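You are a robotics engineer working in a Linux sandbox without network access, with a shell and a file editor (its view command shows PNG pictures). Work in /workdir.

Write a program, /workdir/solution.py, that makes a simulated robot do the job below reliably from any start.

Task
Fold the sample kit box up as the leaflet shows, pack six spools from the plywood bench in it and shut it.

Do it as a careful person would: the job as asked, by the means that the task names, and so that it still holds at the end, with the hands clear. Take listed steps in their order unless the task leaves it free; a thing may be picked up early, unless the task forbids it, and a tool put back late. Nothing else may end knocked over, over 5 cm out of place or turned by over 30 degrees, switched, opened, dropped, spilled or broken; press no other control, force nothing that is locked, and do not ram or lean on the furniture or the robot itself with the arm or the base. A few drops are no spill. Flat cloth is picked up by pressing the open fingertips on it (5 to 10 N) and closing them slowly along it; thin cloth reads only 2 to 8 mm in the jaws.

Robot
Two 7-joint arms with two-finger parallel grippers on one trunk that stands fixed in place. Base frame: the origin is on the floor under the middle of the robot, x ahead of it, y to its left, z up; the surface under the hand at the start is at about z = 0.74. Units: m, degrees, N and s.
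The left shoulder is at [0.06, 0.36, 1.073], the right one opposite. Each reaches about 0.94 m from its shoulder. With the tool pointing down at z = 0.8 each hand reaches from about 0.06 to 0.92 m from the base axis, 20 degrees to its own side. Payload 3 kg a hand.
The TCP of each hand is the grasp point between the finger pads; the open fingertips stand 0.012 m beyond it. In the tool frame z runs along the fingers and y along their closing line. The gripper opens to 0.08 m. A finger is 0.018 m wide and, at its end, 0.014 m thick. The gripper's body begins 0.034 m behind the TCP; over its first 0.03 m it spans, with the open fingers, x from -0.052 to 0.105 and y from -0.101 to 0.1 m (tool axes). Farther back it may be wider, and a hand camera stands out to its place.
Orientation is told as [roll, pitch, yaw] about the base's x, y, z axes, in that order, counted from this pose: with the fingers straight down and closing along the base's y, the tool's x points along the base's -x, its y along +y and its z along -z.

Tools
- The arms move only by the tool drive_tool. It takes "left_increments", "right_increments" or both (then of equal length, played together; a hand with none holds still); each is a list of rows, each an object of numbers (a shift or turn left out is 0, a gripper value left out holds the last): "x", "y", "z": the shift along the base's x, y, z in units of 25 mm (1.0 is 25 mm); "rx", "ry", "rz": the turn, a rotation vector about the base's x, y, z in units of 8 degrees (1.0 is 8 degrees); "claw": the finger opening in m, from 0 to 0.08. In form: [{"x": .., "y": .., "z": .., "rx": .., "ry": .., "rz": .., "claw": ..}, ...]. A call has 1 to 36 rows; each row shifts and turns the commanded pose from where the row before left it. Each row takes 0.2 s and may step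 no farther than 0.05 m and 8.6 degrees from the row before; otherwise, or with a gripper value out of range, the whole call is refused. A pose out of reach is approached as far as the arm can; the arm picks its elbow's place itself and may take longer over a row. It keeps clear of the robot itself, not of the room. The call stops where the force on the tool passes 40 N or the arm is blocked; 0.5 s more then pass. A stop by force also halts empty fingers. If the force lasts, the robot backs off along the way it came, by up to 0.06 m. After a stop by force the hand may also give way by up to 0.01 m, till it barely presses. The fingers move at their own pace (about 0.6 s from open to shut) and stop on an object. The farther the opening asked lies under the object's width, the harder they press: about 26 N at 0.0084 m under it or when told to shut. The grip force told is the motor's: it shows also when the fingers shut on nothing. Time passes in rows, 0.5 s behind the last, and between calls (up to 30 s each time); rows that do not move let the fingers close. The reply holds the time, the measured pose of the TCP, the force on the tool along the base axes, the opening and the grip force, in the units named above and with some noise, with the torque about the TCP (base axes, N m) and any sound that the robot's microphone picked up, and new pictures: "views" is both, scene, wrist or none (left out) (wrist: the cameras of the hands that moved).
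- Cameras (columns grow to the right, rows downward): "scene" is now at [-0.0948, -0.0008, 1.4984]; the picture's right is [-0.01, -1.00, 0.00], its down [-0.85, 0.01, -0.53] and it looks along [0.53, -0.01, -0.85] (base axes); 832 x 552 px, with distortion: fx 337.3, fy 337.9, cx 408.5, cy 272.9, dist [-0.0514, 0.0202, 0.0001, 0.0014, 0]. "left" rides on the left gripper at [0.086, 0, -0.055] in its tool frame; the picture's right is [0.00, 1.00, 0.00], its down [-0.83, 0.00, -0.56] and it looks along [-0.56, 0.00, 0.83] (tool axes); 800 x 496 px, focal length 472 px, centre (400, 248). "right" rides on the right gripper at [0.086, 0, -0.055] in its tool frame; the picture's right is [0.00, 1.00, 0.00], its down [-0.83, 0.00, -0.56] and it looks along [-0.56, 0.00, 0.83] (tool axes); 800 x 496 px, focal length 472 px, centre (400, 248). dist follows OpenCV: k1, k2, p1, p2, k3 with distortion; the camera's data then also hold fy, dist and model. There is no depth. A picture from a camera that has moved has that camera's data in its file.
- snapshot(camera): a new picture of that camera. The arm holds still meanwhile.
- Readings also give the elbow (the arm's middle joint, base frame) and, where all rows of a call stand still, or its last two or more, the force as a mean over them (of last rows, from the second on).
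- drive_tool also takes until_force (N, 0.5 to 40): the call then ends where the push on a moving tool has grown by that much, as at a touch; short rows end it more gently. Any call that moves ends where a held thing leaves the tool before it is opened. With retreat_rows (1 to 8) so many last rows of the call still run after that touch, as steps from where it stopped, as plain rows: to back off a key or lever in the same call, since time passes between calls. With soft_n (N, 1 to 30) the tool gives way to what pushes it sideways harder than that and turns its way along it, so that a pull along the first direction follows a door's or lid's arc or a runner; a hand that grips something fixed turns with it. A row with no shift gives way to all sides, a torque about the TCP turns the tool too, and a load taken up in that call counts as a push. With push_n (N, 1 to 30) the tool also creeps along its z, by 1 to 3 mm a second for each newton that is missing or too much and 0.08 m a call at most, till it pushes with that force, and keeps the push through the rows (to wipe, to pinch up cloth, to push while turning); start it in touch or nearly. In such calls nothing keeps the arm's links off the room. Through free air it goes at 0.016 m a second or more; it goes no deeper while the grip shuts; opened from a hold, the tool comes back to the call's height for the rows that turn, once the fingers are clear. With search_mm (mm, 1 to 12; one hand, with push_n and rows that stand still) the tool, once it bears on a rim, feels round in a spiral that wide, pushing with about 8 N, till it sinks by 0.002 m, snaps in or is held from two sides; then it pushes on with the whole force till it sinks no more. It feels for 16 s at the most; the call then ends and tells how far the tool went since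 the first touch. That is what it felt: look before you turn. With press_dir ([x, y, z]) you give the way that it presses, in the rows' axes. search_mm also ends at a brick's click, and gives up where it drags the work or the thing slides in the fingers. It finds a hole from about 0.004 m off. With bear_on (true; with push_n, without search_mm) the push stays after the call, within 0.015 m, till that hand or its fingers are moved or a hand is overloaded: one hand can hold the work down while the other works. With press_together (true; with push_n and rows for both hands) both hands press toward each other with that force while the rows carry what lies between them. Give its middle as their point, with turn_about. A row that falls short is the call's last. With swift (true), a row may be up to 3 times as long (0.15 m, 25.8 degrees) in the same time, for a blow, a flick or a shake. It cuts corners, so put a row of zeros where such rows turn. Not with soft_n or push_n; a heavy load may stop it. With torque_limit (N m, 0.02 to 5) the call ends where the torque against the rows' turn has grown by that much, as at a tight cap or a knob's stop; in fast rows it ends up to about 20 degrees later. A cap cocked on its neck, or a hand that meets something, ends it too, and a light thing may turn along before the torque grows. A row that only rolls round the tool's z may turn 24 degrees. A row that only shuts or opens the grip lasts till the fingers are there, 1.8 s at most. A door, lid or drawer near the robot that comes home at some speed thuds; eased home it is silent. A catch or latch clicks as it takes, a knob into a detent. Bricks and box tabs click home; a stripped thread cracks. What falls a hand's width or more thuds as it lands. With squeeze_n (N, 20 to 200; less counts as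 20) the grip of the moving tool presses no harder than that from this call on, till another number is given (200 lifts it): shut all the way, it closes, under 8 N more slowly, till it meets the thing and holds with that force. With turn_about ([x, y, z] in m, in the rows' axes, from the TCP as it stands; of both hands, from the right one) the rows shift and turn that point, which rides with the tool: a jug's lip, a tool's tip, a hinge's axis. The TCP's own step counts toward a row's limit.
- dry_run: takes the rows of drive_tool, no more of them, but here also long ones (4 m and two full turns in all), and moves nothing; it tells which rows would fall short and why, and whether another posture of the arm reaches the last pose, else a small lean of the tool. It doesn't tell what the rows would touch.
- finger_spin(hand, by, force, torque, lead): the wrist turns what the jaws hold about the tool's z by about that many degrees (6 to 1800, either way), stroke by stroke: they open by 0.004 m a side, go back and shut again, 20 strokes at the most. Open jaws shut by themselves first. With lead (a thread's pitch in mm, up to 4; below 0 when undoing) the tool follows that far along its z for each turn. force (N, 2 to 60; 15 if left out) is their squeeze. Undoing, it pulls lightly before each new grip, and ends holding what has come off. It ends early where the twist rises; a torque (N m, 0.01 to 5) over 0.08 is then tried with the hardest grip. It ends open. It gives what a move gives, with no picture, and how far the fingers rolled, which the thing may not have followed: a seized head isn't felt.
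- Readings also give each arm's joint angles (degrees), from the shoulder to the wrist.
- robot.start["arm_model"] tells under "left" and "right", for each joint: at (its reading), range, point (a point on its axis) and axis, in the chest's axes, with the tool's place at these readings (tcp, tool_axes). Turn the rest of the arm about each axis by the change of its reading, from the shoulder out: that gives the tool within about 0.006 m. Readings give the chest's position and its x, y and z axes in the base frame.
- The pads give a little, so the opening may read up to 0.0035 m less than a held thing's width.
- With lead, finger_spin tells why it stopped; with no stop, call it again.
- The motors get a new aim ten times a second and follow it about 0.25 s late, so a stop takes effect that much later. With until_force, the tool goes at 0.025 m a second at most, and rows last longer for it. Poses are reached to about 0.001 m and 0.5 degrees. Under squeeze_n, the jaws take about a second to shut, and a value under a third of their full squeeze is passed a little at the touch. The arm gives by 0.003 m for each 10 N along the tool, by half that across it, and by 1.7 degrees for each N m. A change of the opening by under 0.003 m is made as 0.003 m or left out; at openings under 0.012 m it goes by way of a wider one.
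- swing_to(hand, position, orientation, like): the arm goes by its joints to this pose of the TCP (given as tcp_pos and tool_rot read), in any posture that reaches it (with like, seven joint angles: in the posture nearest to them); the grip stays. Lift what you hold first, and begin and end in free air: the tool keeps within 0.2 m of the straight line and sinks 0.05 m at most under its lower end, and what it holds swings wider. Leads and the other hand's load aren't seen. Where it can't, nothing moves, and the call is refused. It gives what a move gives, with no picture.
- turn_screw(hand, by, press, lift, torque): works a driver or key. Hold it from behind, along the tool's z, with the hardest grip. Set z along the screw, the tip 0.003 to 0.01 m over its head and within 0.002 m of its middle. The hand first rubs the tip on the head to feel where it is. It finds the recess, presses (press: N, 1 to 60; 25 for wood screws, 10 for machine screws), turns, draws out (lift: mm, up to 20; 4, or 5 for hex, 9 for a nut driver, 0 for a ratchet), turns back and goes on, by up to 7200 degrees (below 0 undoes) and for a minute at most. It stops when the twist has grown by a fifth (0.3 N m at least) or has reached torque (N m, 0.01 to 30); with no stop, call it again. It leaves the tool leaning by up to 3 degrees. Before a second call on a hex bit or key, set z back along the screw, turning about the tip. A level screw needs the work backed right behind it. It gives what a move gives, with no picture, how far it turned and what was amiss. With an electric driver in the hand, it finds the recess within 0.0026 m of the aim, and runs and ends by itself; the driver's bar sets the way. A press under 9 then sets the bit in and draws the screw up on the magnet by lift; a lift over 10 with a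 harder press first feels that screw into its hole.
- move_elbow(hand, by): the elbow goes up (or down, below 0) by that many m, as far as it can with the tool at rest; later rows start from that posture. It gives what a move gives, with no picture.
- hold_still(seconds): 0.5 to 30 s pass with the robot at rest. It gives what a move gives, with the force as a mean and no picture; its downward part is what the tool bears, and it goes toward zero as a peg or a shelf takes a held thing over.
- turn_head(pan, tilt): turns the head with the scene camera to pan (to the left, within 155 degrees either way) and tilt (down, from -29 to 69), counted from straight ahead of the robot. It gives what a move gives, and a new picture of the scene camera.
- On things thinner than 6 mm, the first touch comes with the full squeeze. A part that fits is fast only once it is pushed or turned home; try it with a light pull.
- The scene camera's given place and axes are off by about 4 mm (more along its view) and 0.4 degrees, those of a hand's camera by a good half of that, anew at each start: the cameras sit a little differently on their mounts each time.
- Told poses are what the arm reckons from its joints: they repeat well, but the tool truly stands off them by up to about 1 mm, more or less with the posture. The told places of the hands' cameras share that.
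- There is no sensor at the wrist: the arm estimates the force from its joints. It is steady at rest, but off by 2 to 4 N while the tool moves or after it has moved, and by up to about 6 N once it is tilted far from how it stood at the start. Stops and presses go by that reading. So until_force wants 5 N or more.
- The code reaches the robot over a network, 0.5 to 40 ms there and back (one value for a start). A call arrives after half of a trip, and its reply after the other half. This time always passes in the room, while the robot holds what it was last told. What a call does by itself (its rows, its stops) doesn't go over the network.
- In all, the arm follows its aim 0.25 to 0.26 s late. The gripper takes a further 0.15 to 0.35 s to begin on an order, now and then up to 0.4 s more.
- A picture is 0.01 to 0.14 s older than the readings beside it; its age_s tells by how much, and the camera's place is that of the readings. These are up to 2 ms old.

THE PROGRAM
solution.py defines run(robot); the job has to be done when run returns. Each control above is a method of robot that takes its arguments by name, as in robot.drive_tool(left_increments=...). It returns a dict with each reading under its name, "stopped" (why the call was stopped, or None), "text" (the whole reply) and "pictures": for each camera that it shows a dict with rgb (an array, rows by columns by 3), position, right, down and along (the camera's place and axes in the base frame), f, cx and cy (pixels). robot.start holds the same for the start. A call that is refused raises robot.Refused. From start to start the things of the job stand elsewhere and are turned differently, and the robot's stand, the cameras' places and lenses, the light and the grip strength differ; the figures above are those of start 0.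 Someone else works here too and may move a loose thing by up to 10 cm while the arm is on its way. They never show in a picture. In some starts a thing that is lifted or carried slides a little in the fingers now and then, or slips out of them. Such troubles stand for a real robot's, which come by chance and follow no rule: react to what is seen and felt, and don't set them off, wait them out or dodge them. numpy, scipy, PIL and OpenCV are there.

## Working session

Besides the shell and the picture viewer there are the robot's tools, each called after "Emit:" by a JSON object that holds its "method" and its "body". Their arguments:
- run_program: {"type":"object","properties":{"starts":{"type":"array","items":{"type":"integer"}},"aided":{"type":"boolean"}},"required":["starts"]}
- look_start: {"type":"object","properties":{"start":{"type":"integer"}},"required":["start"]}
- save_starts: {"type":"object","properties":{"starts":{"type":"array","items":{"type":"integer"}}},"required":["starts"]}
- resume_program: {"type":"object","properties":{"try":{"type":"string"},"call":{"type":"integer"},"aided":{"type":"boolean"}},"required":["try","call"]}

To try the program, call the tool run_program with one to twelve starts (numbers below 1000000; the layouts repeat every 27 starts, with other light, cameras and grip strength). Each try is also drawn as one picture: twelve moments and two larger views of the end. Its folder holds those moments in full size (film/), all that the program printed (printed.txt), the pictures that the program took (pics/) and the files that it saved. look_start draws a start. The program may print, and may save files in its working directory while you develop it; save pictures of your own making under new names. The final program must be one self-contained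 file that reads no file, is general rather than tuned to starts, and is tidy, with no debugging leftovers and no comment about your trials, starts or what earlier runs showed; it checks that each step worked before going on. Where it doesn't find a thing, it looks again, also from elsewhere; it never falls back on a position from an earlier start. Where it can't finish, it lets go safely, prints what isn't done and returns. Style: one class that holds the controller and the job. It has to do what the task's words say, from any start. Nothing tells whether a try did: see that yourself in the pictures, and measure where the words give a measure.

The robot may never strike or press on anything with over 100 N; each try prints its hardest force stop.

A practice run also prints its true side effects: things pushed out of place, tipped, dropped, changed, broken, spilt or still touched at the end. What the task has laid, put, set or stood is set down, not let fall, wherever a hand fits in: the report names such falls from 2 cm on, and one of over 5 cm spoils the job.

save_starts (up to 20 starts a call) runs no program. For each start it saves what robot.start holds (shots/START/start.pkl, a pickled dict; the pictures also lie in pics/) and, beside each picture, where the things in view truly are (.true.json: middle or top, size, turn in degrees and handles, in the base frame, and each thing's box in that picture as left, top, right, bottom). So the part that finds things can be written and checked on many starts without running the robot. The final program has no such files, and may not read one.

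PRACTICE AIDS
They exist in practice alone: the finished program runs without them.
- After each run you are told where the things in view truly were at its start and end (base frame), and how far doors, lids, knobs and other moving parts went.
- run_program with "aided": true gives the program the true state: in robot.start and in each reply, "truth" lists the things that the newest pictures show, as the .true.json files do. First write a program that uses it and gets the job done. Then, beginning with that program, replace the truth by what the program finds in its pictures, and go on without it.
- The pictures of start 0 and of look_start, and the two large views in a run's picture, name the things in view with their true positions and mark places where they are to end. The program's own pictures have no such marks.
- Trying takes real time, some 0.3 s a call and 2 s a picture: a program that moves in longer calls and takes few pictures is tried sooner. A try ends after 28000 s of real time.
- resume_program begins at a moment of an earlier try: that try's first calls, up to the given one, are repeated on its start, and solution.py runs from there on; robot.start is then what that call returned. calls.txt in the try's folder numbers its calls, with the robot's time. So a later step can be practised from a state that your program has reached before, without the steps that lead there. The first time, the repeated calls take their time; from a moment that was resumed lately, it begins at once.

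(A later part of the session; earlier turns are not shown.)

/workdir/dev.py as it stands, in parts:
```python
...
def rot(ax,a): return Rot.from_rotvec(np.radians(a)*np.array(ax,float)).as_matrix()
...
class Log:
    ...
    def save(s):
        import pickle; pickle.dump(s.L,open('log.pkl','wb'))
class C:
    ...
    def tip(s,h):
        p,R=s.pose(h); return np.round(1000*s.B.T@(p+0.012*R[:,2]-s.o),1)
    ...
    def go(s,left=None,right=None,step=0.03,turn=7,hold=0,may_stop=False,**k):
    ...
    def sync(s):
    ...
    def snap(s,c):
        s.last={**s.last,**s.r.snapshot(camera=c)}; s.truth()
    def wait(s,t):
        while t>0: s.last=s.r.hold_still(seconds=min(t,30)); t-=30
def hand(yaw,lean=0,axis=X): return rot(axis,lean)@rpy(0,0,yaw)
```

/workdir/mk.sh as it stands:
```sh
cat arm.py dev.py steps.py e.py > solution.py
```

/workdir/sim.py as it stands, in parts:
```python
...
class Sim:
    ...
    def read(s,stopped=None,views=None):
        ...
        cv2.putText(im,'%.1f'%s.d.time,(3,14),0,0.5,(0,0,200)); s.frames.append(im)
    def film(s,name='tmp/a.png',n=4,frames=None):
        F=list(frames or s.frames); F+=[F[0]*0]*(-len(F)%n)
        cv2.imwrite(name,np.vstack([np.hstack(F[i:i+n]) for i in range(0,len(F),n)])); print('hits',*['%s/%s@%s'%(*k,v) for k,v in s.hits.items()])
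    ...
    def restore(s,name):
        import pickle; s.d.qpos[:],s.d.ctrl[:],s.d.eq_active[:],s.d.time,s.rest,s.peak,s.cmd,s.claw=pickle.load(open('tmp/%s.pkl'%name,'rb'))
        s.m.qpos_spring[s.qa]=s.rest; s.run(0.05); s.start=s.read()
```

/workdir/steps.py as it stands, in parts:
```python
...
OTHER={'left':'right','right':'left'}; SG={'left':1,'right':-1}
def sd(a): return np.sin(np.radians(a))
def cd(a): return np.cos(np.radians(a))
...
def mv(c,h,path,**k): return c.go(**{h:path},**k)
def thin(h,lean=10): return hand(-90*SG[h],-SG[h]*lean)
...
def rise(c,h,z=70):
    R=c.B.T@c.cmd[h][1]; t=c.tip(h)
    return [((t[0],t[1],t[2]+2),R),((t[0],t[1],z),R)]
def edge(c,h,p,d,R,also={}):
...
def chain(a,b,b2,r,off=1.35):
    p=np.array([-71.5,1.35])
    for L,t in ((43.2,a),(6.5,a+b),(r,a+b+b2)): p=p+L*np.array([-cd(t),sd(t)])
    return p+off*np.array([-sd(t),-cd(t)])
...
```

Emit:
{"method": "resume_program", "body": {"try": "021_start0", "call": 52, "aided": true}}

```text
start 0: the program ran to its end; ended at 202 s after 20 calls; force stops 0; side effects: none; picture: runs/024_start0/film.png
truly, at the start (base frame, m): sample kit box middle [0.395, -0.022, 0.741], turned -84.0 degrees; spool middle [0.489, 0.175, 0.752], turned -54.0 degrees; sample kit box inside top [0.397, -0.022, 0.743], turned -84.0 degrees; spool middle [0.514, -0.206, 0.752], turned 40.0 degrees; spool middle [0.347, -0.218, 0.752], turned -11.0 degrees; spool middle [0.319, 0.225, 0.752], turned -96.0 degrees; spool middle [0.241, 0.185, 0.752], turned -72.0 degrees; spool middle [0.353, -0.297, 0.752], turned 38.0 degrees; sample kit box left lid wing middle [0.568, 0.102, 0.741], turned to 0.0 degrees (shut 90.0, open 0.0); sample kit box left back ear middle [0.476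, 0.102, 0.741], turned to 0.0 degrees (shut 90.0, open 0.0); sample kit box right lid wing middle [0.589, -0.109, 0.741], turned to 0.0 degrees (shut 90.0, open 0.0); sample kit box right back ear middle [0.499, -0.128, 0.741], turned to 0.0 degrees (shut 90.0, open 0.0); sample kit box left side middle [0.383, 0.093, 0.741], turned to 0.0 degrees (shut 90.0, open 0.0); sample kit box lid middle [0.576, -0.004, 0.741], turned to 0.0 degrees (shut 90.0, open 0.0); sample kit box back wall middle [0.488, -0.013, 0.741], turned to -0.0 degrees (shut 90.0, open 0.0); sample kit box right side middle [0.407, -0.137, 0.741], turned to 0.0 degrees (shut 90.0, open 0.0)
truly, at the end (base frame, m): sample kit box middle [0.4, -0.024, 0.742], turned -85.0 degrees; spool middle [0.489, 0.175, 0.752], turned -54.0 degrees; sample kit box inside top [0.402, -0.024, 0.743], turned -85.0 degrees; spool middle [0.514, -0.206, 0.752], turned 40.0 degrees; spool middle [0.347, -0.218, 0.752], turned -11.0 degrees; spool middle [0.319, 0.225, 0.752], turned -96.0 degrees; spool middle [0.241, 0.185, 0.752], turned -72.0 degrees; spool middle [0.353, -0.297, 0.752], turned 38.0 degrees; sample kit box back wall middle [0.493, -0.015, 0.742], turned to 0.2 degrees (shut 90.0, open 0.0); sample kit box left back ear middle [0.464, 0.053, 0.764], turned to 84.5 degrees (shut 90.0, open 0.0); sample kit box right back ear middle [0.477, -0.087, 0.764], turned to 85.4 degrees (shut 90.0, open 0.0); sample kit box left side middle [0.392, 0.07, 0.763], turned to 88.5 degrees (shut 90.0, open 0.0); sample kit box right side middle [0.409, -0.118, 0.763], turned to 88.3 degrees (shut 90.0, open 0.0); sample kit box inner wall middle [0.321, -0.031, 0.795], turned to 35.4 degrees (shut 90.0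, open 0.0); sample kit box lid middle [0.581, -0.007, 0.742], turned to -0.3 degrees (shut 90.0, open 0.0); sample kit box front wall middle [0.316, -0.032, 0.759], turned to 51.7 degrees (shut 90.0, open 0.0)
truly, parts that move: sample kit box left lid wing turns from 90 (shut) to 0 (open) degrees: 0 at the start, 0 to 0.3 on the way, 0.3 at the end; sample kit box left back ear turns from 90 (shut) to 0 (open) degrees: 0 at the start, -35.7 to 147.5 on the way, 84.5 at the end; sample kit box right lid wing turns from 90 (shut) to 0 (open) degrees: 0 at the start, 0 to 0 on the way, 0 at the end; sample kit box right back ear turns from 90 (shut) to 0 (open) degrees: 0 at the start, -34.8 to 148.3 on the way, 85.4 at the end; sample kit box left side turns from 90 (shut) to 0 (open) degrees: 0 at the start, 0 to 148.3 on the way, 88.5 at the end; sample kit box lid turns from 90 (shut) to 0 (open) degrees: 0 at the start, -0.3 to 0.5 on the way, -0.3 at the end; sample kit box back wall turns from 90 (shut) to 0 (open) degrees: -0 at the start, -0.6 to 0.5 on the way, 0.2 at the end; sample kit box right side turns from 90 (shut) to 0 (open) degrees: 0 at the start, 0 to 148.1 on the way, 88.3 at the end
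.  26. -17.] got [99.7, -17.0, -58.3, 168.3, -35.6, 24.9, -19.7]
t164.0 l tip[50.3  8.1  7. ] F[-5.  10.1 33. ] o30.4 r tip[-145.5  -50.     3. ] F[-1.3  0.5 11.6] o0.0 99 cam/l7
t165.9 r tip[-181.1  -49.6    1.6] F[-0.  -0.1  2.1] o0.0 131 cam/l7
t167.0 r tip[-177.8  -49.7    1. ] F[-6.3 -0.5  5.1] o0.0 128 cam/l7
edge [-163.8  -50.     0. ] -0.20000000000000018
t172.9 r tip[-123.6  -50.5   81.8] F[-5.7 -1.   4. ] o0.0 102 l7/hand
    BOX [0.401, -0.023, 0.741] -84.0 t0, FW=46.4, IN=13.7, TOP=17.2, lbe=84.4, lfe=86.3, ls=89.6, rfe=85.3, rs=86.2
t176.2 r tip[-181.4  -50.    22. ] F[-1.8  0.5 -1.2] o0.0 145 cam/l7
    BOX [0.401, -0.023, 0.741] -84.0 t0, FW=19.5, IN=-0.9, TOP=2.6, lbe=84.4, lfe=85.7, ls=89.6
t181.6 r tip[-92.  -50.   80.3] F[-3.4  0.8  0. ] o39.4 79 l7/hand
    BOX [0.402, -0.023, 0.741] -84.0 t0, FW=90.6, IN=6.7, TOP=12.6, lbe=84.4, ls=89.5, rfe=90.1, rs=85.8
t182.8 r tip[-77.1 -49.9  71.5] F[-4.1  1.5  2.7] o39.4 64 l7/hand
    BOX [0.402, -0.023, 0.741] -84.0 t0, FW=90.7, IN=12.5, TOP=35.6, lbe=84.4, ls=89.5, rfe=91.3, rs=85.8
t184.5 r tip[-63.3 -49.9  48.9] F[-4.   0.4  5.4] o39.4 51 l7/hand
    BOX [0.402, -0.024, 0.741] -84.0 t0, FW=90.8, IN=11.0, TOP=78.8, lbe=84.4, ls=89.4, rfe=96.1, rs=87.6
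t186.8 r tip[-56.6 -50.4  38.1] F[-0.3  0.   5.9] o36.5 46 l7/hand
    BOX [0.402, -0.024, 0.741] -84.0 t0, FW=90.7, IN=13.6, TOP=96.4, lbe=84.4, ls=90.2, rfe=94.3, rs=90.5
t188.5 r tip[-58.5 -50.3  25.4] F[ 1.2 -0.4  6.5] o28.8 47 l7/hand
    BOX [0.402, -0.024, 0.741] -84.0 t0, FW=90.7, IN=42.2, TOP=98.5, lbe=84.5, ls=90.4, rfe=92.7, rs=90.6
t191.2 r tip[-61.4 -50.4  21.1] F[11.2 -1.8 14.2] o19.2 51 cam/l7
    BOX [0.402, -0.024, 0.741] -84.0 t0, FW=88.5, IN=60.7, TOP=97.1, lbe=84.5, ls=90.4, rfe=89.5, rs=90.6
t192.9 r tip[-62.5 -50.1  20.8] F[15.1  0.5 15.6] o18.6 51 cam/l7
    BOX [0.401, -0.024, 0.741] -85.0 t0, FW=88.5, IN=61.9, TOP=96.2, lbe=84.5, ls=90.4, rfe=89.5, rs=90.6
t197.8 r tip[-62.4 -50.1  21.8] F[ 1.1 -1.2  2.1] o24.0 52 cam/l7
t198.7 r tip[-69.5 -50.1  74.1] F[-1.   0.6 -1.3] o23.7 58 l7/hand
    BOX [0.4, -0.024, 0.741] -85.0 t0, FW=51.7, IN=35.4, TOP=55.7, lbe=84.6, ls=90.3, rfe=85.9, rs=88.4
t200.2 l tip[51.7  5.7 70.1] F[1.4 2.4 0.5] o30.4 51 cam/l7
    BOX [0.4, -0.024, 0.742] -85.0 t0, FW=51.7, IN=35.4, TOP=55.7, lbe=84.5, ls=88.5, rbe=85.4, rfe=85.8, rs=88.3
t201.9 r tip[ -60.4 -150.9  150.1] F[-1.5  0.5 -0.8] o0.0 114 l7/hand
    BOX [0.4, -0.024, 0.742] -85.0 t0, FW=51.7, IN=35.4, lbe=84.5, ls=88.5, rbe=85.4, rs=88.3
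```

```bash
cd /workdir && head -8 runs/024_start0/printed.txt | cut -c1-250; ls runs/024_start0/pics | tr '\n' ' '; tail -22 runs/024_start0/calls.txt
cat > mont.py <<'EOF'
import sys,cv2,glob,numpy as np
# mont.py RUN CAM first last cols [width]
run,cam=sys.argv[1:3]; a,b,n=map(int,sys.argv[3:6]); W=int(sys.argv[6]) if len(sys.argv)>6 else 500
F=sorted(glob.glob('runs/%s/pics/*_%s.png'%(run,cam))); F=F[a:b if b else None]
I=[]
for f in F:
    im=cv2.imread(f)
    if len(sys.argv)>7: x0,y0,x1,y1=map(int,sys.argv[7].split(',')); im=im[y0:y1,x0:x1]
    im=cv2.resize(im,(W,W*im.shape[0]//im.shape[1]),interpolation=cv2.INTER_AREA if W<im.shape[1] else cv2.INTER_CUBIC); cv2.putText(im,f.split('/')[-1][:-4],(3,14),0,0.5,(0,255,255)); I.append(im)
I+=[I[0]*0]*(-len(I)%n)
cv2.imwrite('tmp/a.png',np.vstack([np.hstack(I[i:i+n]) for i in range(0,len(I),n)]))
EOF
python3 mont.py 024_start0 right -8 -2 2 700
```

```text
t151.8 l tip[121.5  78.6 109.8] F[2.  1.7 0.2] o50.6 r tip[-120.3 -100.   110.2] F[ 0.6 -1.1 -0.8] o0.0 126 plate/l7
t156.7 l tip[ 50.3   7.3 110.4] F[2.6 1.1 0.5] o50.6 102 cam/l7
   like [-25.  65.  73. 110. -42.  73.  72.] got [-24.4, 63.5, 71.7, 110.0, -40.0, 72.0, 70.8]
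t160.1 r tip[-144.9  -69.8  109.9] F[-1.2  0.1 -0.1] o0.0 106 cam/l7
   like [103. -18. -62. 168. -39.  26. -17.] got [99.7, -17.0, -58.3, 168.3, -35.6, 24.9, -19.7]
t164.0 l tip[50.3  8.1  7. ] F[-5.  10.1 33. ] o30.4 r tip[-145.5  -50.     3. ] F[-1.3  0.5 11.6] o0.0 99 cam/l7
t165.9 r tip[-181.1  -49.6    1.6] F[-0.  -0.1  2.1] o0.0 131 cam/l7
t167.0 r tip[-177.8  -49.7    1. ] F[-6.3 -0.5  5.1] o0.0 128 cam/l7
072_scene.json 072_scene.png 080_right.json 080_right.png 080_scene.json 080_scene.png 081_right.json 081_right.png 081_scene.json 081_scene.png 082_right.json 082_right.png 082_scene.json 082_scene.png 083_right.json 083_right.png 083_scene.json 083_scene.png 084_right.json 084_right.png 084_scene.json 084_scene.png 085_right.json 085_right.png 085_scene.json 085_scene.png 086_right.json 086_right.png 086_scene.json 086_scene.png 087_right.json 087_right.png 087_scene.json 087_scene.png 088_right.json 088_right.png 088_scene.json 088_scene.png 091_right.json 091_right.png 091_scene.json 091_scene.png 092_left.json 092_left.png 092_scene.json 092_scene.png 093_right.json 093_right.png 093_scene.json 093_scene.png 51 150.7 s drive_tool
52 150.7 s snapshot
53 151.8 s drive_tool
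54 156.7 s swing_to
55 160.1 s swing_to
56 164.0 s drive_tool
57 165.9 s drive_tool
58 167.0 s drive_tool
59 172.9 s drive_tool
60 176.2 s drive_tool
61 181.6 s drive_tool
62 182.8 s drive_tool
63 184.5 s drive_tool
64 186.8 s drive_tool
65 188.5 s drive_tool
66 191.2 s drive_tool
67 192.9 s drive_tool
68 195.4 s hold_still
69 197.8 s drive_tool
70 198.7 s drive_tool
71 200.2 s drive_tool
72 201.9 s drive_tool
```

View /workdir/tmp/a.png

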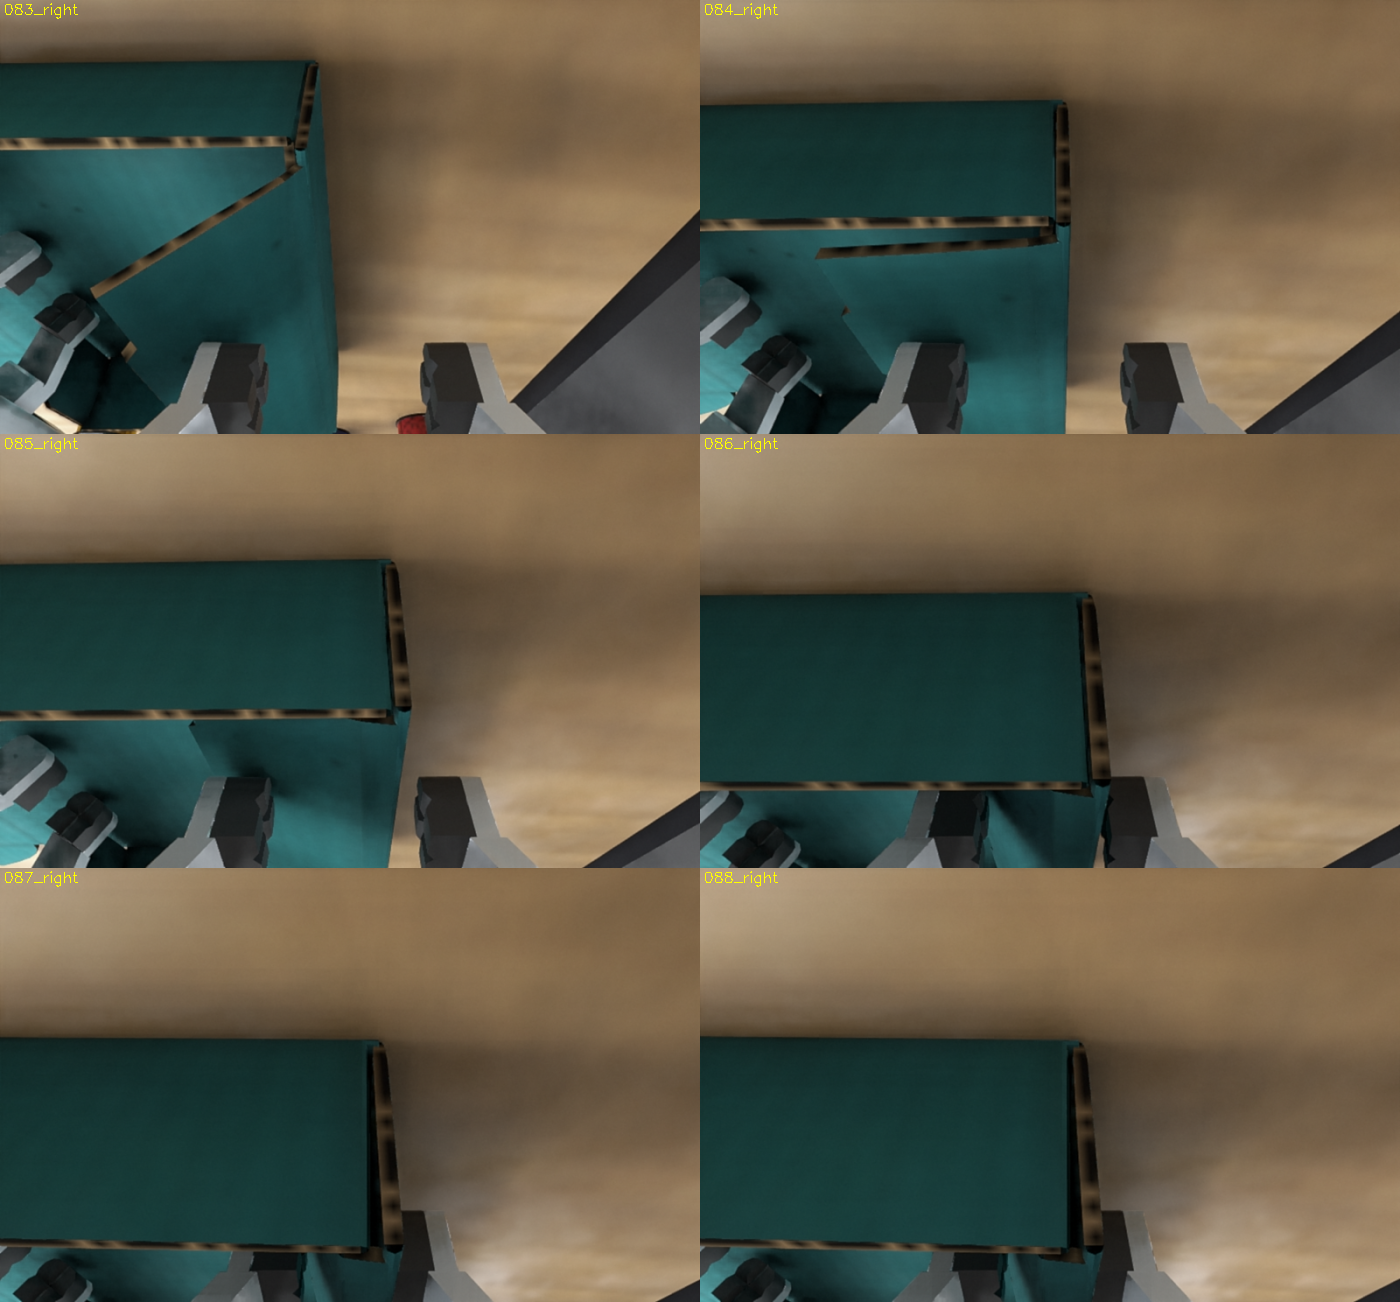

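```bash
cd /workdir && cat lib.py && cat > e.py <<'EOF'
def run(robot):
    c=C(robot); h='right'
    try:
        c.sync(); R=c.B.T@c.cmd[h][1]; t=c.tip(h)
        for i in range(1,7):
            mv(c,h,[(t+[0,0,2.5*i],R)],step=0.001,hold=3,views='wrist')
    except Abort: print('abort')
EOF
sh mk.sh
```

```text
import cv2,numpy as np,json
def load(p):
    c=json.load(open(p+'.json')); c['rgb']=cv2.imread(p+'.png')[:,:,::-1].copy()
    for k in ('position','right','down','along'): c[k]=np.array(c[k])
    return c
def project(c,P):
    d=np.asarray(P,float)-c['position']
    z=d@c['along']; x=d@c['right']/z; y=d@c['down']/z
    if 'dist' in c:
        k1,k2,p1,p2,k3=c['dist']; r2=x*x+y*y; g=1+k1*r2+k2*r2*r2+k3*r2**3
        x,y=x*g+2*p1*x*y+p2*(r2+2*x*x), y*g+p1*(r2+2*y*y)+2*p2*x*y
    return np.stack([c['f']*x+c['cx'],c.get('fy',c['f'])*y+c['cy']],-1)
def ortho(c,o,yaw,ur,vr,z,res):
    # u ahead (picture up), v left (picture left)
    u=np.arange(ur[1],ur[0],-res); v=np.arange(vr[1],vr[0],-res)
    V,U=np.meshgrid(v,u); a=np.radians(yaw)
    P=np.stack([o[0]+U*np.cos(a)-V*np.sin(a),o[1]+U*np.sin(a)+V*np.cos(a),np.full_like(U,z)],-1)
    q=project(c,P).astype(np.float32)
    return cv2.remap(c['rgb'],q[...,0],q[...,1],cv2.INTER_CUBIC)
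```

Emit:
{"method": "resume_program", "body": {"try": "024_start0", "call": 67, "aided": true}}

```text
start 0: the program ran to its end; ended at 203 s after 6 calls; force stops 0; side effects: kit box is still touched; kit box front is still touched; kit box inner is still touched; kit box left back ear is still touched; picture: runs/025_start0/film.png
truly, at the start (base frame, m): sample kit box middle [0.395, -0.022, 0.741], turned -84.0 degrees; spool middle [0.489, 0.175, 0.752], turned -54.0 degrees; sample kit box inside top [0.397, -0.022, 0.743], turned -84.0 degrees; spool middle [0.514, -0.206, 0.752], turned 40.0 degrees; spool middle [0.347, -0.218, 0.752], turned -11.0 degrees; spool middle [0.319, 0.225, 0.752], turned -96.0 degrees; spool middle [0.241, 0.185, 0.752], turned -72.0 degrees; spool middle [0.353, -0.297, 0.752], turned 38.0 degrees; sample kit box left lid wing middle [0.568, 0.102, 0.741], turned to 0.0 degrees (shut 90.0, open 0.0); sample kit box left back ear middle [0.476, 0.102, 0.741], turned to 0.0 degrees (shut 90.0, open 0.0); sample kit box right lid wing middle [0.589, -0.109, 0.741], turned to 0.0 degrees (shut 90.0, open 0.0); sample kit box right back ear middle [0.499, -0.128, 0.741], turned to 0.0 degrees (shut 90.0, open 0.0); sample kit box left side middle [0.383, 0.093, 0.741], turned to 0.0 degrees (shut 90.0, open 0.0); sample kit box lid middle [0.576, -0.004, 0.741], turned to 0.0 degrees (shut 90.0, open 0.0); sample kit box back wall middle [0.488, -0.013, 0.741], turned to -0.0 degrees (shut 90.0, open 0.0); sample kit box right side middle [0.407, -0.137, 0.741], turned to 0.0 degrees (shut 90.0, open 0.0)
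truly, at the end (base frame, m): sample kit box middle [0.397, -0.025, 0.746], turned -85.0 degrees; spool middle [0.489, 0.175, 0.752], turned -54.0 degrees; sample kit box inside top [0.398, -0.024, 0.747], turned -85.0 degrees; spool middle [0.514, -0.206, 0.752], turned 40.0 degrees; spool middle [0.347, -0.218, 0.752], turned -11.0 degrees; spool middle [0.319, 0.225, 0.752], turned -96.0 degrees; spool middle [0.241, 0.185, 0.752], turned -72.0 degrees; spool middle [0.353, -0.297, 0.752], turned 38.0 degrees; sample kit box right front ear middle [0.336, -0.097, 0.771], turned to 89.5 degrees (shut 90.0, open 0.0); sample kit box back wall middle [0.489, -0.016, 0.741], turned to 3.3 degrees (shut 90.0, open 0.0); sample kit box wall top middle [0.33, -0.03, 0.793], turned to 82.8 degrees (shut 90.0, open 0.0); sample kit box inner wall middle [0.338, -0.03, 0.773], turned to 82.1 degrees (shut 90.0, open 0.0); sample kit box front wall middle [0.326, -0.031, 0.771], turned to 88.4 degrees (shut 90.0, open 0.0); sample kit box left back ear middle [0.463, 0.052, 0.763], turned to 81.9 degrees (shut 90.0, open 0.0); sample kit box right back ear middle [0.474, -0.088, 0.763], turned to 85.4 degrees (shut 90.0, open 0.0); sample kit box right side middle [0.406, -0.118, 0.767], turned to 90.0 degrees (shut 90.0, open 0.0)
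truly, parts that move: sample kit box left lid wing turns from 90 (shut) to 0 (open) degrees: 0 at the start, 0 to 0.3 on the way, 0.3 at the end; sample kit box left back ear turns from 90 (shut) to 0 (open) degrees: 0 at the start, 0 to 84.9 on the way, 81.9 at the end; sample kit box right lid wing turns from 90 (shut) to 0 (open) degrees: 0 at the start, 0 to 0 on the way, 0 at the end; sample kit box right back ear turns from 90 (shut) to 0 (open) degrees: 0 at the start, 0 to 85.5 on the way, 85.4 at the end; sample kit box left side turns from 90 (shut) to 0 (open) degrees: 0 at the start, 0 to 89.9 on the way, 89.4 at the end; sample kit box lid turns from 90 (shut) to 0 (open) degrees: 0 at the start, 0 to 0.1 on the way, 0.1 at the end; sample kit box back wall turns from 90 (shut) to 0 (open) degrees: -0 at the start, -0.2 to 3.3 on the way, 3.3 at the end; sample kit box right side turns from 90 (shut) to 0 (open) degrees: 0 at the start, 0 to 90.2 on the way, 90 at the end
t194.6 r tip[-64.7 -51.   22.9] F[2.8 2.1 6.4] o17.9 52 cam/l7
    BOX [0.399, -0.024, 0.741] -85.0 t0, FW=88.5, IN=63.1, TOP=95.4, lbe=81.8, rbe=85.4, rfe=89.5, rs=90.2
t196.3 r tip[-65.2 -51.1  23.6] F[1.5 0.9 3.9] o17.9 52 cam/l7
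    BOX [0.398, -0.024, 0.742] -85.0 t0, FW=88.5, IN=64.1, TOP=94.6, lbe=81.4, ls=89.9, rbe=85.4, rfe=89.5, rs=90.2
t198.0 r tip[-65.8 -50.8  25.1] F[1.8 1.3 2.3] o17.3 53 cam/l7
    BOX [0.397, -0.024, 0.743] -85.0 t1, BW=1.0, FW=88.5, IN=67.3, TOP=92.4, lbe=81.2, ls=89.7, rbe=85.4, rfe=89.5, rs=90.2
t199.8 r tip[-66.3 -51.2  27.4] F[1.6 2.  0.7] o16.6 53 l7/hand
    BOX [0.397, -0.024, 0.744] -85.0 t2, BW=1.9, FW=88.4, IN=73.1, TOP=88.6, lbe=81.5, ls=89.5, rbe=85.4, rfe=89.5, rs=90.1
t201.5 r tip[-66.5 -51.   29.4] F[1.3 1.7 0.3] o15.4 54 l7/hand
    BOX [0.397, -0.024, 0.745] -85.0 t3, BW=2.6, FW=88.4, IN=78.6, TOP=85.1, lbe=81.8, rbe=85.4, rfe=89.5, rs=90.1
t203.2 r tip[-66.7 -51.4  31. ] F[ 1.5  2.  -0.8] o15.0 53 l7/hand
    BOX [0.397, -0.025, 0.746] -85.0 t3, BW=3.3, FW=88.4, IN=82.1, TOP=82.8, lbe=81.9, ls=89.4, rbe=85.4, rfe=89.5, rs=90.0
```

```bash
cd /workdir
cat > e.py <<'EOF'
def run(robot):
    c=C(robot); h='right'; o='left'
    try:
        c.sync(); R=thin(h,10); v=-50; du=-1; z0=0
        def S(f,r,clear,squeeze=0):
            p=chain(90,90,f,r); u0=-73.5-clear
            return (np.array([(p[0]+u0)/2+du,v,p[1]+z0]),R,max(0,p[0]-u0-squeeze))
        mv(c,h,[S(0,28,3),S(10,30,3),S(20,32,2)],step=0.003,views='wrist')
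        mv(c,h,[S(30,34,1),S(40,35,0),S(50,36,0),S(60,37,0,2)],step=0.003,views='wrist')
        mv(c,h,[S(68,37,0,8),S(74,36.5,0,9)],step=0.002,views='wrist')
        mv(c,h,[S(82,36,0,9),S(90,35.5,0,10)],step=0.002,hold=3,views='wrist')
        p=S(90,35.5,0)[0]
        mv(c,h,[(p+[-3,0,0],R,0)],step=0.001,hold=3,views='wrist')
        mv(c,h,[(p,R,24)],hold=4); mv(c,h,[(p+[0,0,60],R,24)],views='wrist')
        mv(c,o,rise(c,o)); c.go(right=[((-60,-150,150),hand(90),0)],views='both')
    except Abort: print('abort')
EOF
sh mk.sh
```

```text
(no output)
```

Emit:
{"method": "resume_program", "body": {"try": "024_start0", "call": 63, "aided": true}}

```text
start 0: the program ran to its end; ended at 189 s after 3 calls; force stops 0; side effects: kit box is still touched; kit box front is still touched; kit box inner is still touched; kit box left back ear is still touched; picture: runs/026_start0/film.png
truly, at the start (base frame, m): sample kit box middle [0.395, -0.022, 0.741], turned -84.0 degrees; spool middle [0.489, 0.175, 0.752], turned -54.0 degrees; sample kit box inside top [0.397, -0.022, 0.743], turned -84.0 degrees; spool middle [0.514, -0.206, 0.752], turned 40.0 degrees; spool middle [0.347, -0.218, 0.752], turned -11.0 degrees; spool middle [0.319, 0.225, 0.752], turned -96.0 degrees; spool middle [0.241, 0.185, 0.752], turned -72.0 degrees; spool middle [0.353, -0.297, 0.752], turned 38.0 degrees; sample kit box left lid wing middle [0.568, 0.102, 0.741], turned to 0.0 degrees (shut 90.0, open 0.0); sample kit box left back ear middle [0.476, 0.102, 0.741], turned to 0.0 degrees (shut 90.0, open 0.0); sample kit box right lid wing middle [0.589, -0.109, 0.741], turned to 0.0 degrees (shut 90.0, open 0.0); sample kit box right back ear middle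 [0.499, -0.128, 0.741], turned to 0.0 degrees (shut 90.0, open 0.0); sample kit box left side middle [0.383, 0.093, 0.741], turned to 0.0 degrees (shut 90.0, open 0.0); sample kit box lid middle [0.576, -0.004, 0.741], turned to 0.0 degrees (shut 90.0, open 0.0); sample kit box back wall middle [0.488, -0.013, 0.741], turned to -0.0 degrees (shut 90.0, open 0.0); sample kit box right side middle [0.407, -0.137, 0.741], turned to 0.0 degrees (shut 90.0, open 0.0)
truly, at the end (base frame, m): sample kit box middle [0.402, -0.024, 0.742], turned -85.0 degrees; spool middle [0.489, 0.175, 0.752], turned -54.0 degrees; sample kit box inside top [0.403, -0.023, 0.743], turned -85.0 degrees; spool middle [0.514, -0.206, 0.752], turned 40.0 degrees; spool middle [0.347, -0.218, 0.752], turned -11.0 degrees; spool middle [0.319, 0.225, 0.752], turned -96.0 degrees; spool middle [0.241, 0.185, 0.752], turned -72.0 degrees; spool middle [0.353, -0.297, 0.752], turned 38.0 degrees; sample kit box right front ear middle [0.34, -0.096, 0.763], turned to 90.4 degrees (shut 90.0, open 0.0); sample kit box back wall middle [0.494, -0.015, 0.741], turned to 0.1 degrees (shut 90.0, open 0.0); sample kit box inner wall middle [0.346, -0.029, 0.764], turned to 57.2 degrees (shut 90.0, open 0.0); sample kit box front wall middle [0.33, -0.03, 0.763], turned to 90.4 degrees (shut 90.0, open 0.0); sample kit box wall top middle [0.334, -0.03, 0.784], turned to 97.3 degrees (shut 90.0, open 0.0); sample kit box left back ear middle [0.465, 0.052, 0.763], turned to 84.5 degrees (shut 90.0, open 0.0); sample kit box right side middle [0.41, -0.117, 0.763], turned to 90.2 degrees (shut 90.0, open 0.0); sample kit box right back ear middle [0.478, -0.086, 0.763], turned to 85.4 degrees (shut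 90.0, open 0.0)
truly, parts that move: sample kit box left lid wing turns from 90 (shut) to 0 (open) degrees: 0 at the start, 0 to 0.3 on the way, 0.3 at the end; sample kit box left back ear turns from 90 (shut) to 0 (open) degrees: 0 at the start, 0 to 84.9 on the way, 84.5 at the end; sample kit box right lid wing turns from 90 (shut) to 0 (open) degrees: 0 at the start, 0 to 0 on the way, 0 at the end; sample kit box right back ear turns from 90 (shut) to 0 (open) degrees: 0 at the start, 0 to 85.5 on the way, 85.4 at the end; sample kit box left side turns from 90 (shut) to 0 (open) degrees: 0 at the start, 0 to 88.5 on the way, 87.6 at the end; sample kit box lid turns from 90 (shut) to 0 (open) degrees: 0 at the start, 0 to 0.1 on the way, 0.1 at the end; sample kit box back wall turns from 90 (shut) to 0 (open) degrees: -0 at the start, -0.2 to 0.2 on the way, 0.1 at the end; sample kit box right side turns from 90 (shut) to 0 (open) degrees: 0 at the start, 0 to 90.2 on the way, 90.2 at the end
t186.4 r tip[-54.6 -50.   35.6] F[-0.8 -0.6  5.8] o40.0 40 l7/hand
    BOX [0.401, -0.023, 0.741] -85.0 t0, FW=90.7, IN=20.8, TOP=90.6, lbe=84.1, rbe=85.4, rfe=94.4, rs=89.4
STOP stopped in row 9 (right hand): the held thing left the tool; the commanded pose is now the measured one
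t189.3 l tip[51.2  4.2  7.8] F[1.  3.  4.4] o30.1 r tip[-59.6 -50.   13.6] F[-1.1  0.9 -0.7] o24.6 39 cam/l7
    BOX [0.402, -0.024, 0.742] -85.0 t0, FW=90.4, IN=57.2, TOP=97.3, lbe=84.4, rbe=85.4, rfe=90.4, rs=90.2
      left wrist [125.  86. 216.] elbow [ 12. 412. 404.] q [-18.  70.  61. 107. -46.  64.  69.]
      right wrist [-137.  -50.  236.] elbow [-273. -136.  595.] q [  74.   23.  -21.  148.   79.   15. -117.]
    BOX [0.402, -0.024, 0.742] -85.0 t0, FW=90.4, IN=57.2, TOP=97.3, lbe=84.5, rbe=85.4, rfe=90.4, rs=90.2
abort
```

```bash
cd /workdir && cat > e.py <<'EOF'
def run(robot):
    c=C(robot); h='right'; o='left'
    try:
        c.sync(); R=thin(h,10); v=-50; du=0; z0=0
        def S(f,r,clear,squeeze=0):
            p=chain(90,90,f,r); u0=-73.5-clear
            return (np.array([(p[0]+u0)/2+du,v,p[1]+z0]),R,max(0,p[0]-u0-squeeze))
        mv(c,o,[((49,7,-4),hand(0,28,Y),30,3)])
        mv(c,h,[S(60,37,3),S(66,37,3)],step=0.003,views='wrist')
        p=S(66,37,0)[0]
        mv(c,h,[(p,R,0)],hold=3,views='wrist',may_stop=True)
        p=S(90,36,0)[0]
        mv(c,h,[(p,R,0)],step=0.002,hold=3,views='wrist',may_stop=True)
        mv(c,h,[(p+[-3,0,0],R,0)],step=0.001,hold=3,views='wrist',may_stop=True)
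        mv(c,h,[(p,R,24)],hold=4); mv(c,h,[(p+[0,0,60],R,24)],views='wrist')
        mv(c,o,rise(c,o)); c.go(right=[((-60,-150,150),hand(90),0)],views='both')
    except Abort: print('abort')
EOF
sh mk.sh; tail -3 runs/026_start0/calls.txt
```

```text
64 186.4 s drive_tool
65 189.3 s drive_tool
66 189.3 s snapshot
```

Emit:
{"method": "resume_program", "body": {"try": "026_start0", "call": 66, "aided": true}}

```text
start 0: the program ran to its end; ended at 203 s after 9 calls; force stops 0; side effects: none; picture: runs/027_start0/film.png
truly, at the start (base frame, m): sample kit box middle [0.395, -0.022, 0.741], turned -84.0 degrees; spool middle [0.489, 0.175, 0.752], turned -54.0 degrees; sample kit box inside top [0.397, -0.022, 0.743], turned -84.0 degrees; spool middle [0.514, -0.206, 0.752], turned 40.0 degrees; spool middle [0.347, -0.218, 0.752], turned -11.0 degrees; spool middle [0.319, 0.225, 0.752], turned -96.0 degrees; spool middle [0.241, 0.185, 0.752], turned -72.0 degrees; spool middle [0.353, -0.297, 0.752], turned 38.0 degrees; sample kit box left lid wing middle [0.568, 0.102, 0.741], turned to 0.0 degrees (shut 90.0, open 0.0); sample kit box left back ear middle [0.476, 0.102, 0.741], turned to 0.0 degrees (shut 90.0, open 0.0); sample kit box right lid wing middle [0.589, -0.109, 0.741], turned to 0.0 degrees (shut 90.0, open 0.0); sample kit box right back ear middle [0.499, -0.128, 0.741], turned to 0.0 degrees (shut 90.0, open 0.0); sample kit box left side middle [0.383, 0.093, 0.741], turned to 0.0 degrees (shut 90.0, open 0.0); sample kit box lid middle [0.576, -0.004, 0.741], turned to 0.0 degrees (shut 90.0, open 0.0); sample kit box back wall middle [0.488, -0.013, 0.741], turned to -0.0 degrees (shut 90.0, open 0.0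); sample kit box right side middle [0.407, -0.137, 0.741], turned to 0.0 degrees (shut 90.0, open 0.0)
truly, at the end (base frame, m): sample kit box middle [0.402, -0.024, 0.742], turned -85.0 degrees; spool middle [0.489, 0.175, 0.752], turned -54.0 degrees; sample kit box inside top [0.404, -0.023, 0.743], turned -85.0 degrees; spool middle [0.514, -0.206, 0.752], turned 40.0 degrees; spool middle [0.347, -0.218, 0.752], turned -11.0 degrees; spool middle [0.319, 0.225, 0.752], turned -96.0 degrees; spool middle [0.241, 0.185, 0.752], turned -72.0 degrees; spool middle [0.353, -0.297, 0.752], turned 38.0 degrees; sample kit box back wall middle [0.495, -0.015, 0.742], turned to 0.0 degrees (shut 90.0, open 0.0); sample kit box left back ear middle [0.466, 0.052, 0.763], turned to 84.3 degrees (shut 90.0, open 0.0); sample kit box right back ear middle [0.478, -0.087, 0.763], turned to 85.4 degrees (shut 90.0, open 0.0); sample kit box left side middle [0.393, 0.07, 0.763], turned to 90.7 degrees (shut 90.0, open 0.0); sample kit box right side middle [0.411, -0.117, 0.763], turned to 89.3 degrees (shut 90.0, open 0.0); sample kit box wall top middle [0.334, -0.03, 0.785], turned to 77.5 degrees (shut 90.0, open 0.0); sample kit box inner wall middle [0.337, -0.03, 0.765], turned to 101.3 degrees (shut 90.0, open 0.0); sample kit box front wall middle [0.33, -0.03, 0.763], turned to 89.5 degrees (shut 90.0, open 0.0)
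truly, parts that move: sample kit box left lid wing turns from 90 (shut) to 0 (open) degrees: 0 at the start, 0 to 0.3 on the way, 0.3 at the end; sample kit box left back ear turns from 90 (shut) to 0 (open) degrees: 0 at the start, 0 to 84.5 on the way, 84.3 at the end; sample kit box right lid wing turns from 90 (shut) to 0 (open) degrees: 0 at the start, 0 to 0 on the way, 0 at the end; sample kit box right back ear turns from 90 (shut) to 0 (open) degrees: 0 at the start, 0 to 85.4 on the way, 85.4 at the end; sample kit box left side turns from 90 (shut) to 0 (open) degrees: 0 at the start, 0 to 90.8 on the way, 90.7 at the end; sample kit box lid turns from 90 (shut) to 0 (open) degrees: 0 at the start, 0 to 0 on the way, 0 at the end; sample kit box back wall turns from 90 (shut) to 0 (open) degrees: -0 at the start, -0 to 0.3 on the way, 0 at the end; sample kit box right side turns from 90 (shut) to 0 (open) degrees: 0 at the start, 0 to 90.2 on the way, 89.3 at the end
t190.9 l tip[50.4  5.1  7.3] F[-2.9  5.5 33.3] o30.1 39 cam/l7
t192.3 r tip[-61.8 -49.2  12.5] F[2.2 1.9 1.8] o28.2 40 cam/l7
    BOX [0.402, -0.024, 0.741] -85.0 t0, FW=89.3, IN=57.0, TOP=97.5, lbe=84.3, ls=90.8, rbe=85.4, rfe=89.5, rs=90.2
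t193.6 r tip[-62.4 -50.   11.9] F[-5.3 -1.1  2.4] o19.8 42 cam/l7
    BOX [0.402, -0.024, 0.741] -85.0 t0, FW=90.3, TOP=82.3, lbe=84.3, ls=90.8, rbe=85.4, rfe=89.8, rs=90.1
t195.6 r tip[-68.1 -50.1  11.8] F[ 0.9 -0.4 10.3] o9.0 45 cam/l7
    BOX [0.402, -0.024, 0.741] -85.0 t0, FW=89.9, TOP=71.6, lbe=84.3, ls=90.8, rbe=85.4, rfe=89.6, rs=89.3
t197.3 r tip[-68.1 -50.   11.8] F[9.1 2.7 9. ] o9.0 45 cam/l7
    BOX [0.402, -0.024, 0.741] -85.0 t0, FW=89.9, TOP=71.8, lbe=84.3, ls=90.8, rbe=85.4, rfe=89.6, rs=89.3
t198.8 r tip[-68.6 -49.9   8.3] F[ 0.2  0.7 -0.3] o24.0 45 cam/l7
t199.7 r tip[-68.8 -49.8  68.3] F[-1.2  1.1 -2. ] o24.0 54 l7/hand
    BOX [0.402, -0.024, 0.741] -85.0 t0, FW=89.5, IN=101.6, TOP=77.3, lbe=84.4, ls=90.8, rbe=85.4, rfe=89.6, rs=89.3
t201.1 l tip[50.9  5.  68.5] F[1.  2.4 1.5] o30.4 44 cam/l7
t202.6 r tip[ -60.7 -150.6  148.8] F[-0.8  0.2 -1.4] o0.0 115 l7/hand
    BOX [0.402, -0.024, 0.742] -85.0 t0, FW=89.5, IN=101.3, TOP=77.5, lbe=84.3, ls=90.7, rbe=85.4, rs=89.3
```

```bash
cd /workdir
cat > lid.py <<'EOF'
def lidp(b,lam,l,w=0):
    "(u,z) of the point l along the lid and w off its inner side"
    t=b+lam
    return np.array([71.5+43.2*cd(b)+l*cd(t)-w*sd(t),1.35+43.2*sd(b)+l*sd(t)+w*cd(t)])
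def floor(h,depth=9): 
    g=SG[h]; R=hand(0,-6,Y)
    return [((-18,g*20,z),R,50,st) for z,st in ((70,30),(9,20),(3,1.5),(4-depth,2))]
def raise_lid(c,h,u0=205,top=62):
    g=SG[h]; o=OTHER[h]; R=hand(0,12,Y)
    e,z0=edge(c,h,(u0,g*125),-g*Y,R,{o:floor(o)}); e=abs(e[1]); print('edge',e,z0)
    t=np.array([u0-71.5,0,z0+0.7-1.35])
    def P(a,dv):
        return (np.array([71.5,g*(e+14-dv),1.35])+rot(Y,-a)@t,hand(0,12-0.8*a,Y),0)
    mv(c,h,[P(a,np.interp(a,(0,8,top),(2.5,3.5,5))) for a in [1,2,3,4,6,8,10]+list(range(14,top+1,4))],step=0.008,hold=3,views='wrist')
    c.wait(2)
    mv(c,h,[P(a,5) for a in range(top-6,29,-6)]+[P(30,-20)],step=0.015,views='wrist')
def fork(h,t): return hand(90*SG[h],-SG[h]*t)
def wing(c,h,b0=20,end=150,l0=50):
    g=SG[h]
    def K(b,l,t,v=110):
        u,z=lidp(b,min(10,max(0,b-b0)*0.3),l,-1.35); return (np.array([u+14,g*v,z-9*np.interp(b,(70,90),(1,0))]),fork(h,t),0)
    p=K(b0-6,100,60,150); mv(c,h,[(p[0]+Z*60,p[1],0),p,K(b0-6,100,60)])
    mv(c,h,[K(b,np.interp(b,(b0,50,90),(100,95,l0)),np.interp(b,(b0,65),(60,85))) for b in np.linspace(b0,90,12)],step=0.012,views='wrist')
    R=fork(h,85); z=44.5+l0
    def F(s,w,gap): return (np.array([71.5-w+gap/2,g*(89.6-s),z]),R,gap)
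    def A(a,r,lean,gap): return F(-r*cd(a)-1.35*sd(a),r*sd(a)-1.35*cd(a)+lean-14,gap)
    mv(c,h,[F(-29,-8,0)]+[A(a,r,lean,gap) for a,r,lean,gap in ((12,29,10,0),(25,28,10,0),(38,28,10,10),(50,29,9,20),(62,30,7,30),(74,32,5,40),(85,34,3,40))],step=0.004,views='wrist')
    mv(c,h,[F(0,24,40),F(6,25,38),F(12,24,34),F(17,23,30)],step=0.003,views='wrist')
    s=20; gap=s*np.tan(np.radians(180-end))+1.35/cd(180-end)+1.35
    mv(c,h,[F(s,20,24),F(s,16,19),F(s,gap-1.35,gap)],step=0.002,hold=3,views='wrist'); c.wait(6); c.snap(h)
    mv(c,h,[F(s,30,60),F(s,30,80),F(s,30,80),F(-45,30,80)],views='wrist')
EOF
cat > t3.py <<'EOF'
from sim import *
from arm import *
exec(open('dev.py').read()); exec(open('steps.py').read()); exec(open('lid.py').read())
s=Sim(mu=float(sys.argv[1]),muf=float(sys.argv[2])); s.restore('front'); c=C(s); c.sync(); s.view=(-130,30); s.zoom=1000; s.at=(80,0,90)
try:
    c.go(left=[((0,60,120),hand(0),50)],right=[((-60,-150,150),hand(90),0),((150,-160,120),hand(0),0)])
    raise_lid(c,'right'); mv(c,'right',[((200,-200,150),hand(0),0),((200,-200,150),fork('right',60),0)]); wing(c,'right'); s.save('wing1')
finally: s.film()
EOF
python3 t3.py 0.5 1.0 | cut -c1-200
```

```text
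t189.5 l tip[  0.  60. 120.] F[ 0. -0.  0.] o50.0 r tip[ 150. -160.  120.] F[0.1 0.  0. ] o0.0  
t193.4 l tip[-18.   20.    3.1] F[ 0.2 -0.  22.6] o50.0 r tip[ 205.  -107.     3.8] F[ 0.  -0.1  9.2] o0.0  
t195.3 r tip[ 205.  -143.     1.8] F[ 0. -0. -0.] o0.0  
t196.4 r tip[ 205.1 -138.6    1.8] F[ 0.6 -2.9  0.1] o-0.2  
t197.1 r tip[ 205.3 -137.5    1.9] F[ 1.7 -5.6  0.2] o-0.4  
t197.8 r tip[ 205.5 -136.8    1.9] F[ 2.3 -6.8  0.2] o-0.5  
edge 122.80000000000001 1.0999999999999992
t205.5 r tip[ 133.5 -133.4  117.5] F[-1.2 -7.9 -5.4] o-0.5  
    BOX [0.3896, -0.0144, 0.7415] -84.41 t0.2, BW=50.8, FW=87.9, IN=80.4, LID=7.9, TOP=83.3, lbe=89.4, lfe=89.4, ls=92.2, rbe=89.4, rfe=89.4, rlw=9.5, rs=91.0
t209.7 r tip[ 186.9 -156.8   68.5] F[ 0.  -0.1  0. ] o0.0  
    BOX [0.3897, -0.0163, 0.7412] -84.1 t0.0, BW=20.9, FW=87.8, IN=79.3, LID=-0.8, TOP=82.7, lbe=88.9, lfe=89.4, ls=92.1, rbe=88.7, rfe=89.4, rs=91.2
t214.0 r tip[ 200. -200.  150.] F[-0. -0. -0.] o0.0  
t215.9 r tip[ 222.4 -115.2   30.7] F[-25.1 -23.8  14.5] o-0.0  
t220.8 r tip[  78.8 -110.1   95.2] F[ 2.9 -0.4  3.2] o-0.2  
    BOX [0.3887, -0.0173, 0.7412] -84.37 t0.0, BW=84.6, FW=87.7, IN=79.3, LID=8.7, TOP=82.9, lbe=89.3, lfe=89.4, ls=92.0, rbe=89.2, rfe=89.4, rlw=6.5, rs=91.2
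t224.5 r tip[ 69.3 -95.   93.6] F[ 3.3 -5.6 -2.6] o39.5  
    BOX [0.3898, -0.0168, 0.7413] -83.45 t0.1, BW=90.5, FW=87.6, IN=79.2, LID=6.2, TOP=81.6, lbe=89.8, lfe=89.4, ls=92.1, rbe=89.8, rfe=89.4, rlw=72.1, rs=91.3
t227.0 r tip[ 63.8 -75.6  94. ] F[  2.4 -15.   -1.5] o29.6  
    BOX [0.3899, -0.0143, 0.7413] -83.54 t0.1, BW=90.1, FW=87.7, IN=80.2, LID=6.3, TOP=82.2, lbe=89.5, lfe=89.4, ls=92.2, rbe=89.5, rfe=89.4, rlw=126.1, rs=91.2
t228.9 r tip[ 65.8 -69.9  94.8] F[ 1.7 -1.5  0.8] o17.9  
    BOX [0.3895, -0.0145, 0.7412] -82.87 t0.0, BW=83.3, FW=87.6, IN=80.3, LID=6.5, TOP=82.1, lbe=89.4, lfe=89.5, ls=92.2, rbe=89.3, rfe=89.4, rlw=130.9, rs=90.9
    BOX [0.3891, -0.0143, 0.7412] -82.32 t0.0, BW=83.9, FW=87.7, IN=80.3, LID=5.9, TOP=82.0, lbe=89.4, lfe=89.5, ls=92.2, rbe=89.4, rfe=89.4, rlw=132.2, rs=90.7
t236.9 r tip[  81.5 -134.6   94.5] F[-0.  0. -0.] o80.0  
    BOX [0.3891, -0.0146, 0.7412] -82.25 t0.0, BW=47.6, FW=87.7, IN=80.3, TOP=82.0, lbe=89.3, lfe=89.5, ls=92.2, rbe=89.4, rfe=89.4, rlw=78.5, rs=90.7
hits left_body/right_body@185.8 leaflet/right_body@214.6
```

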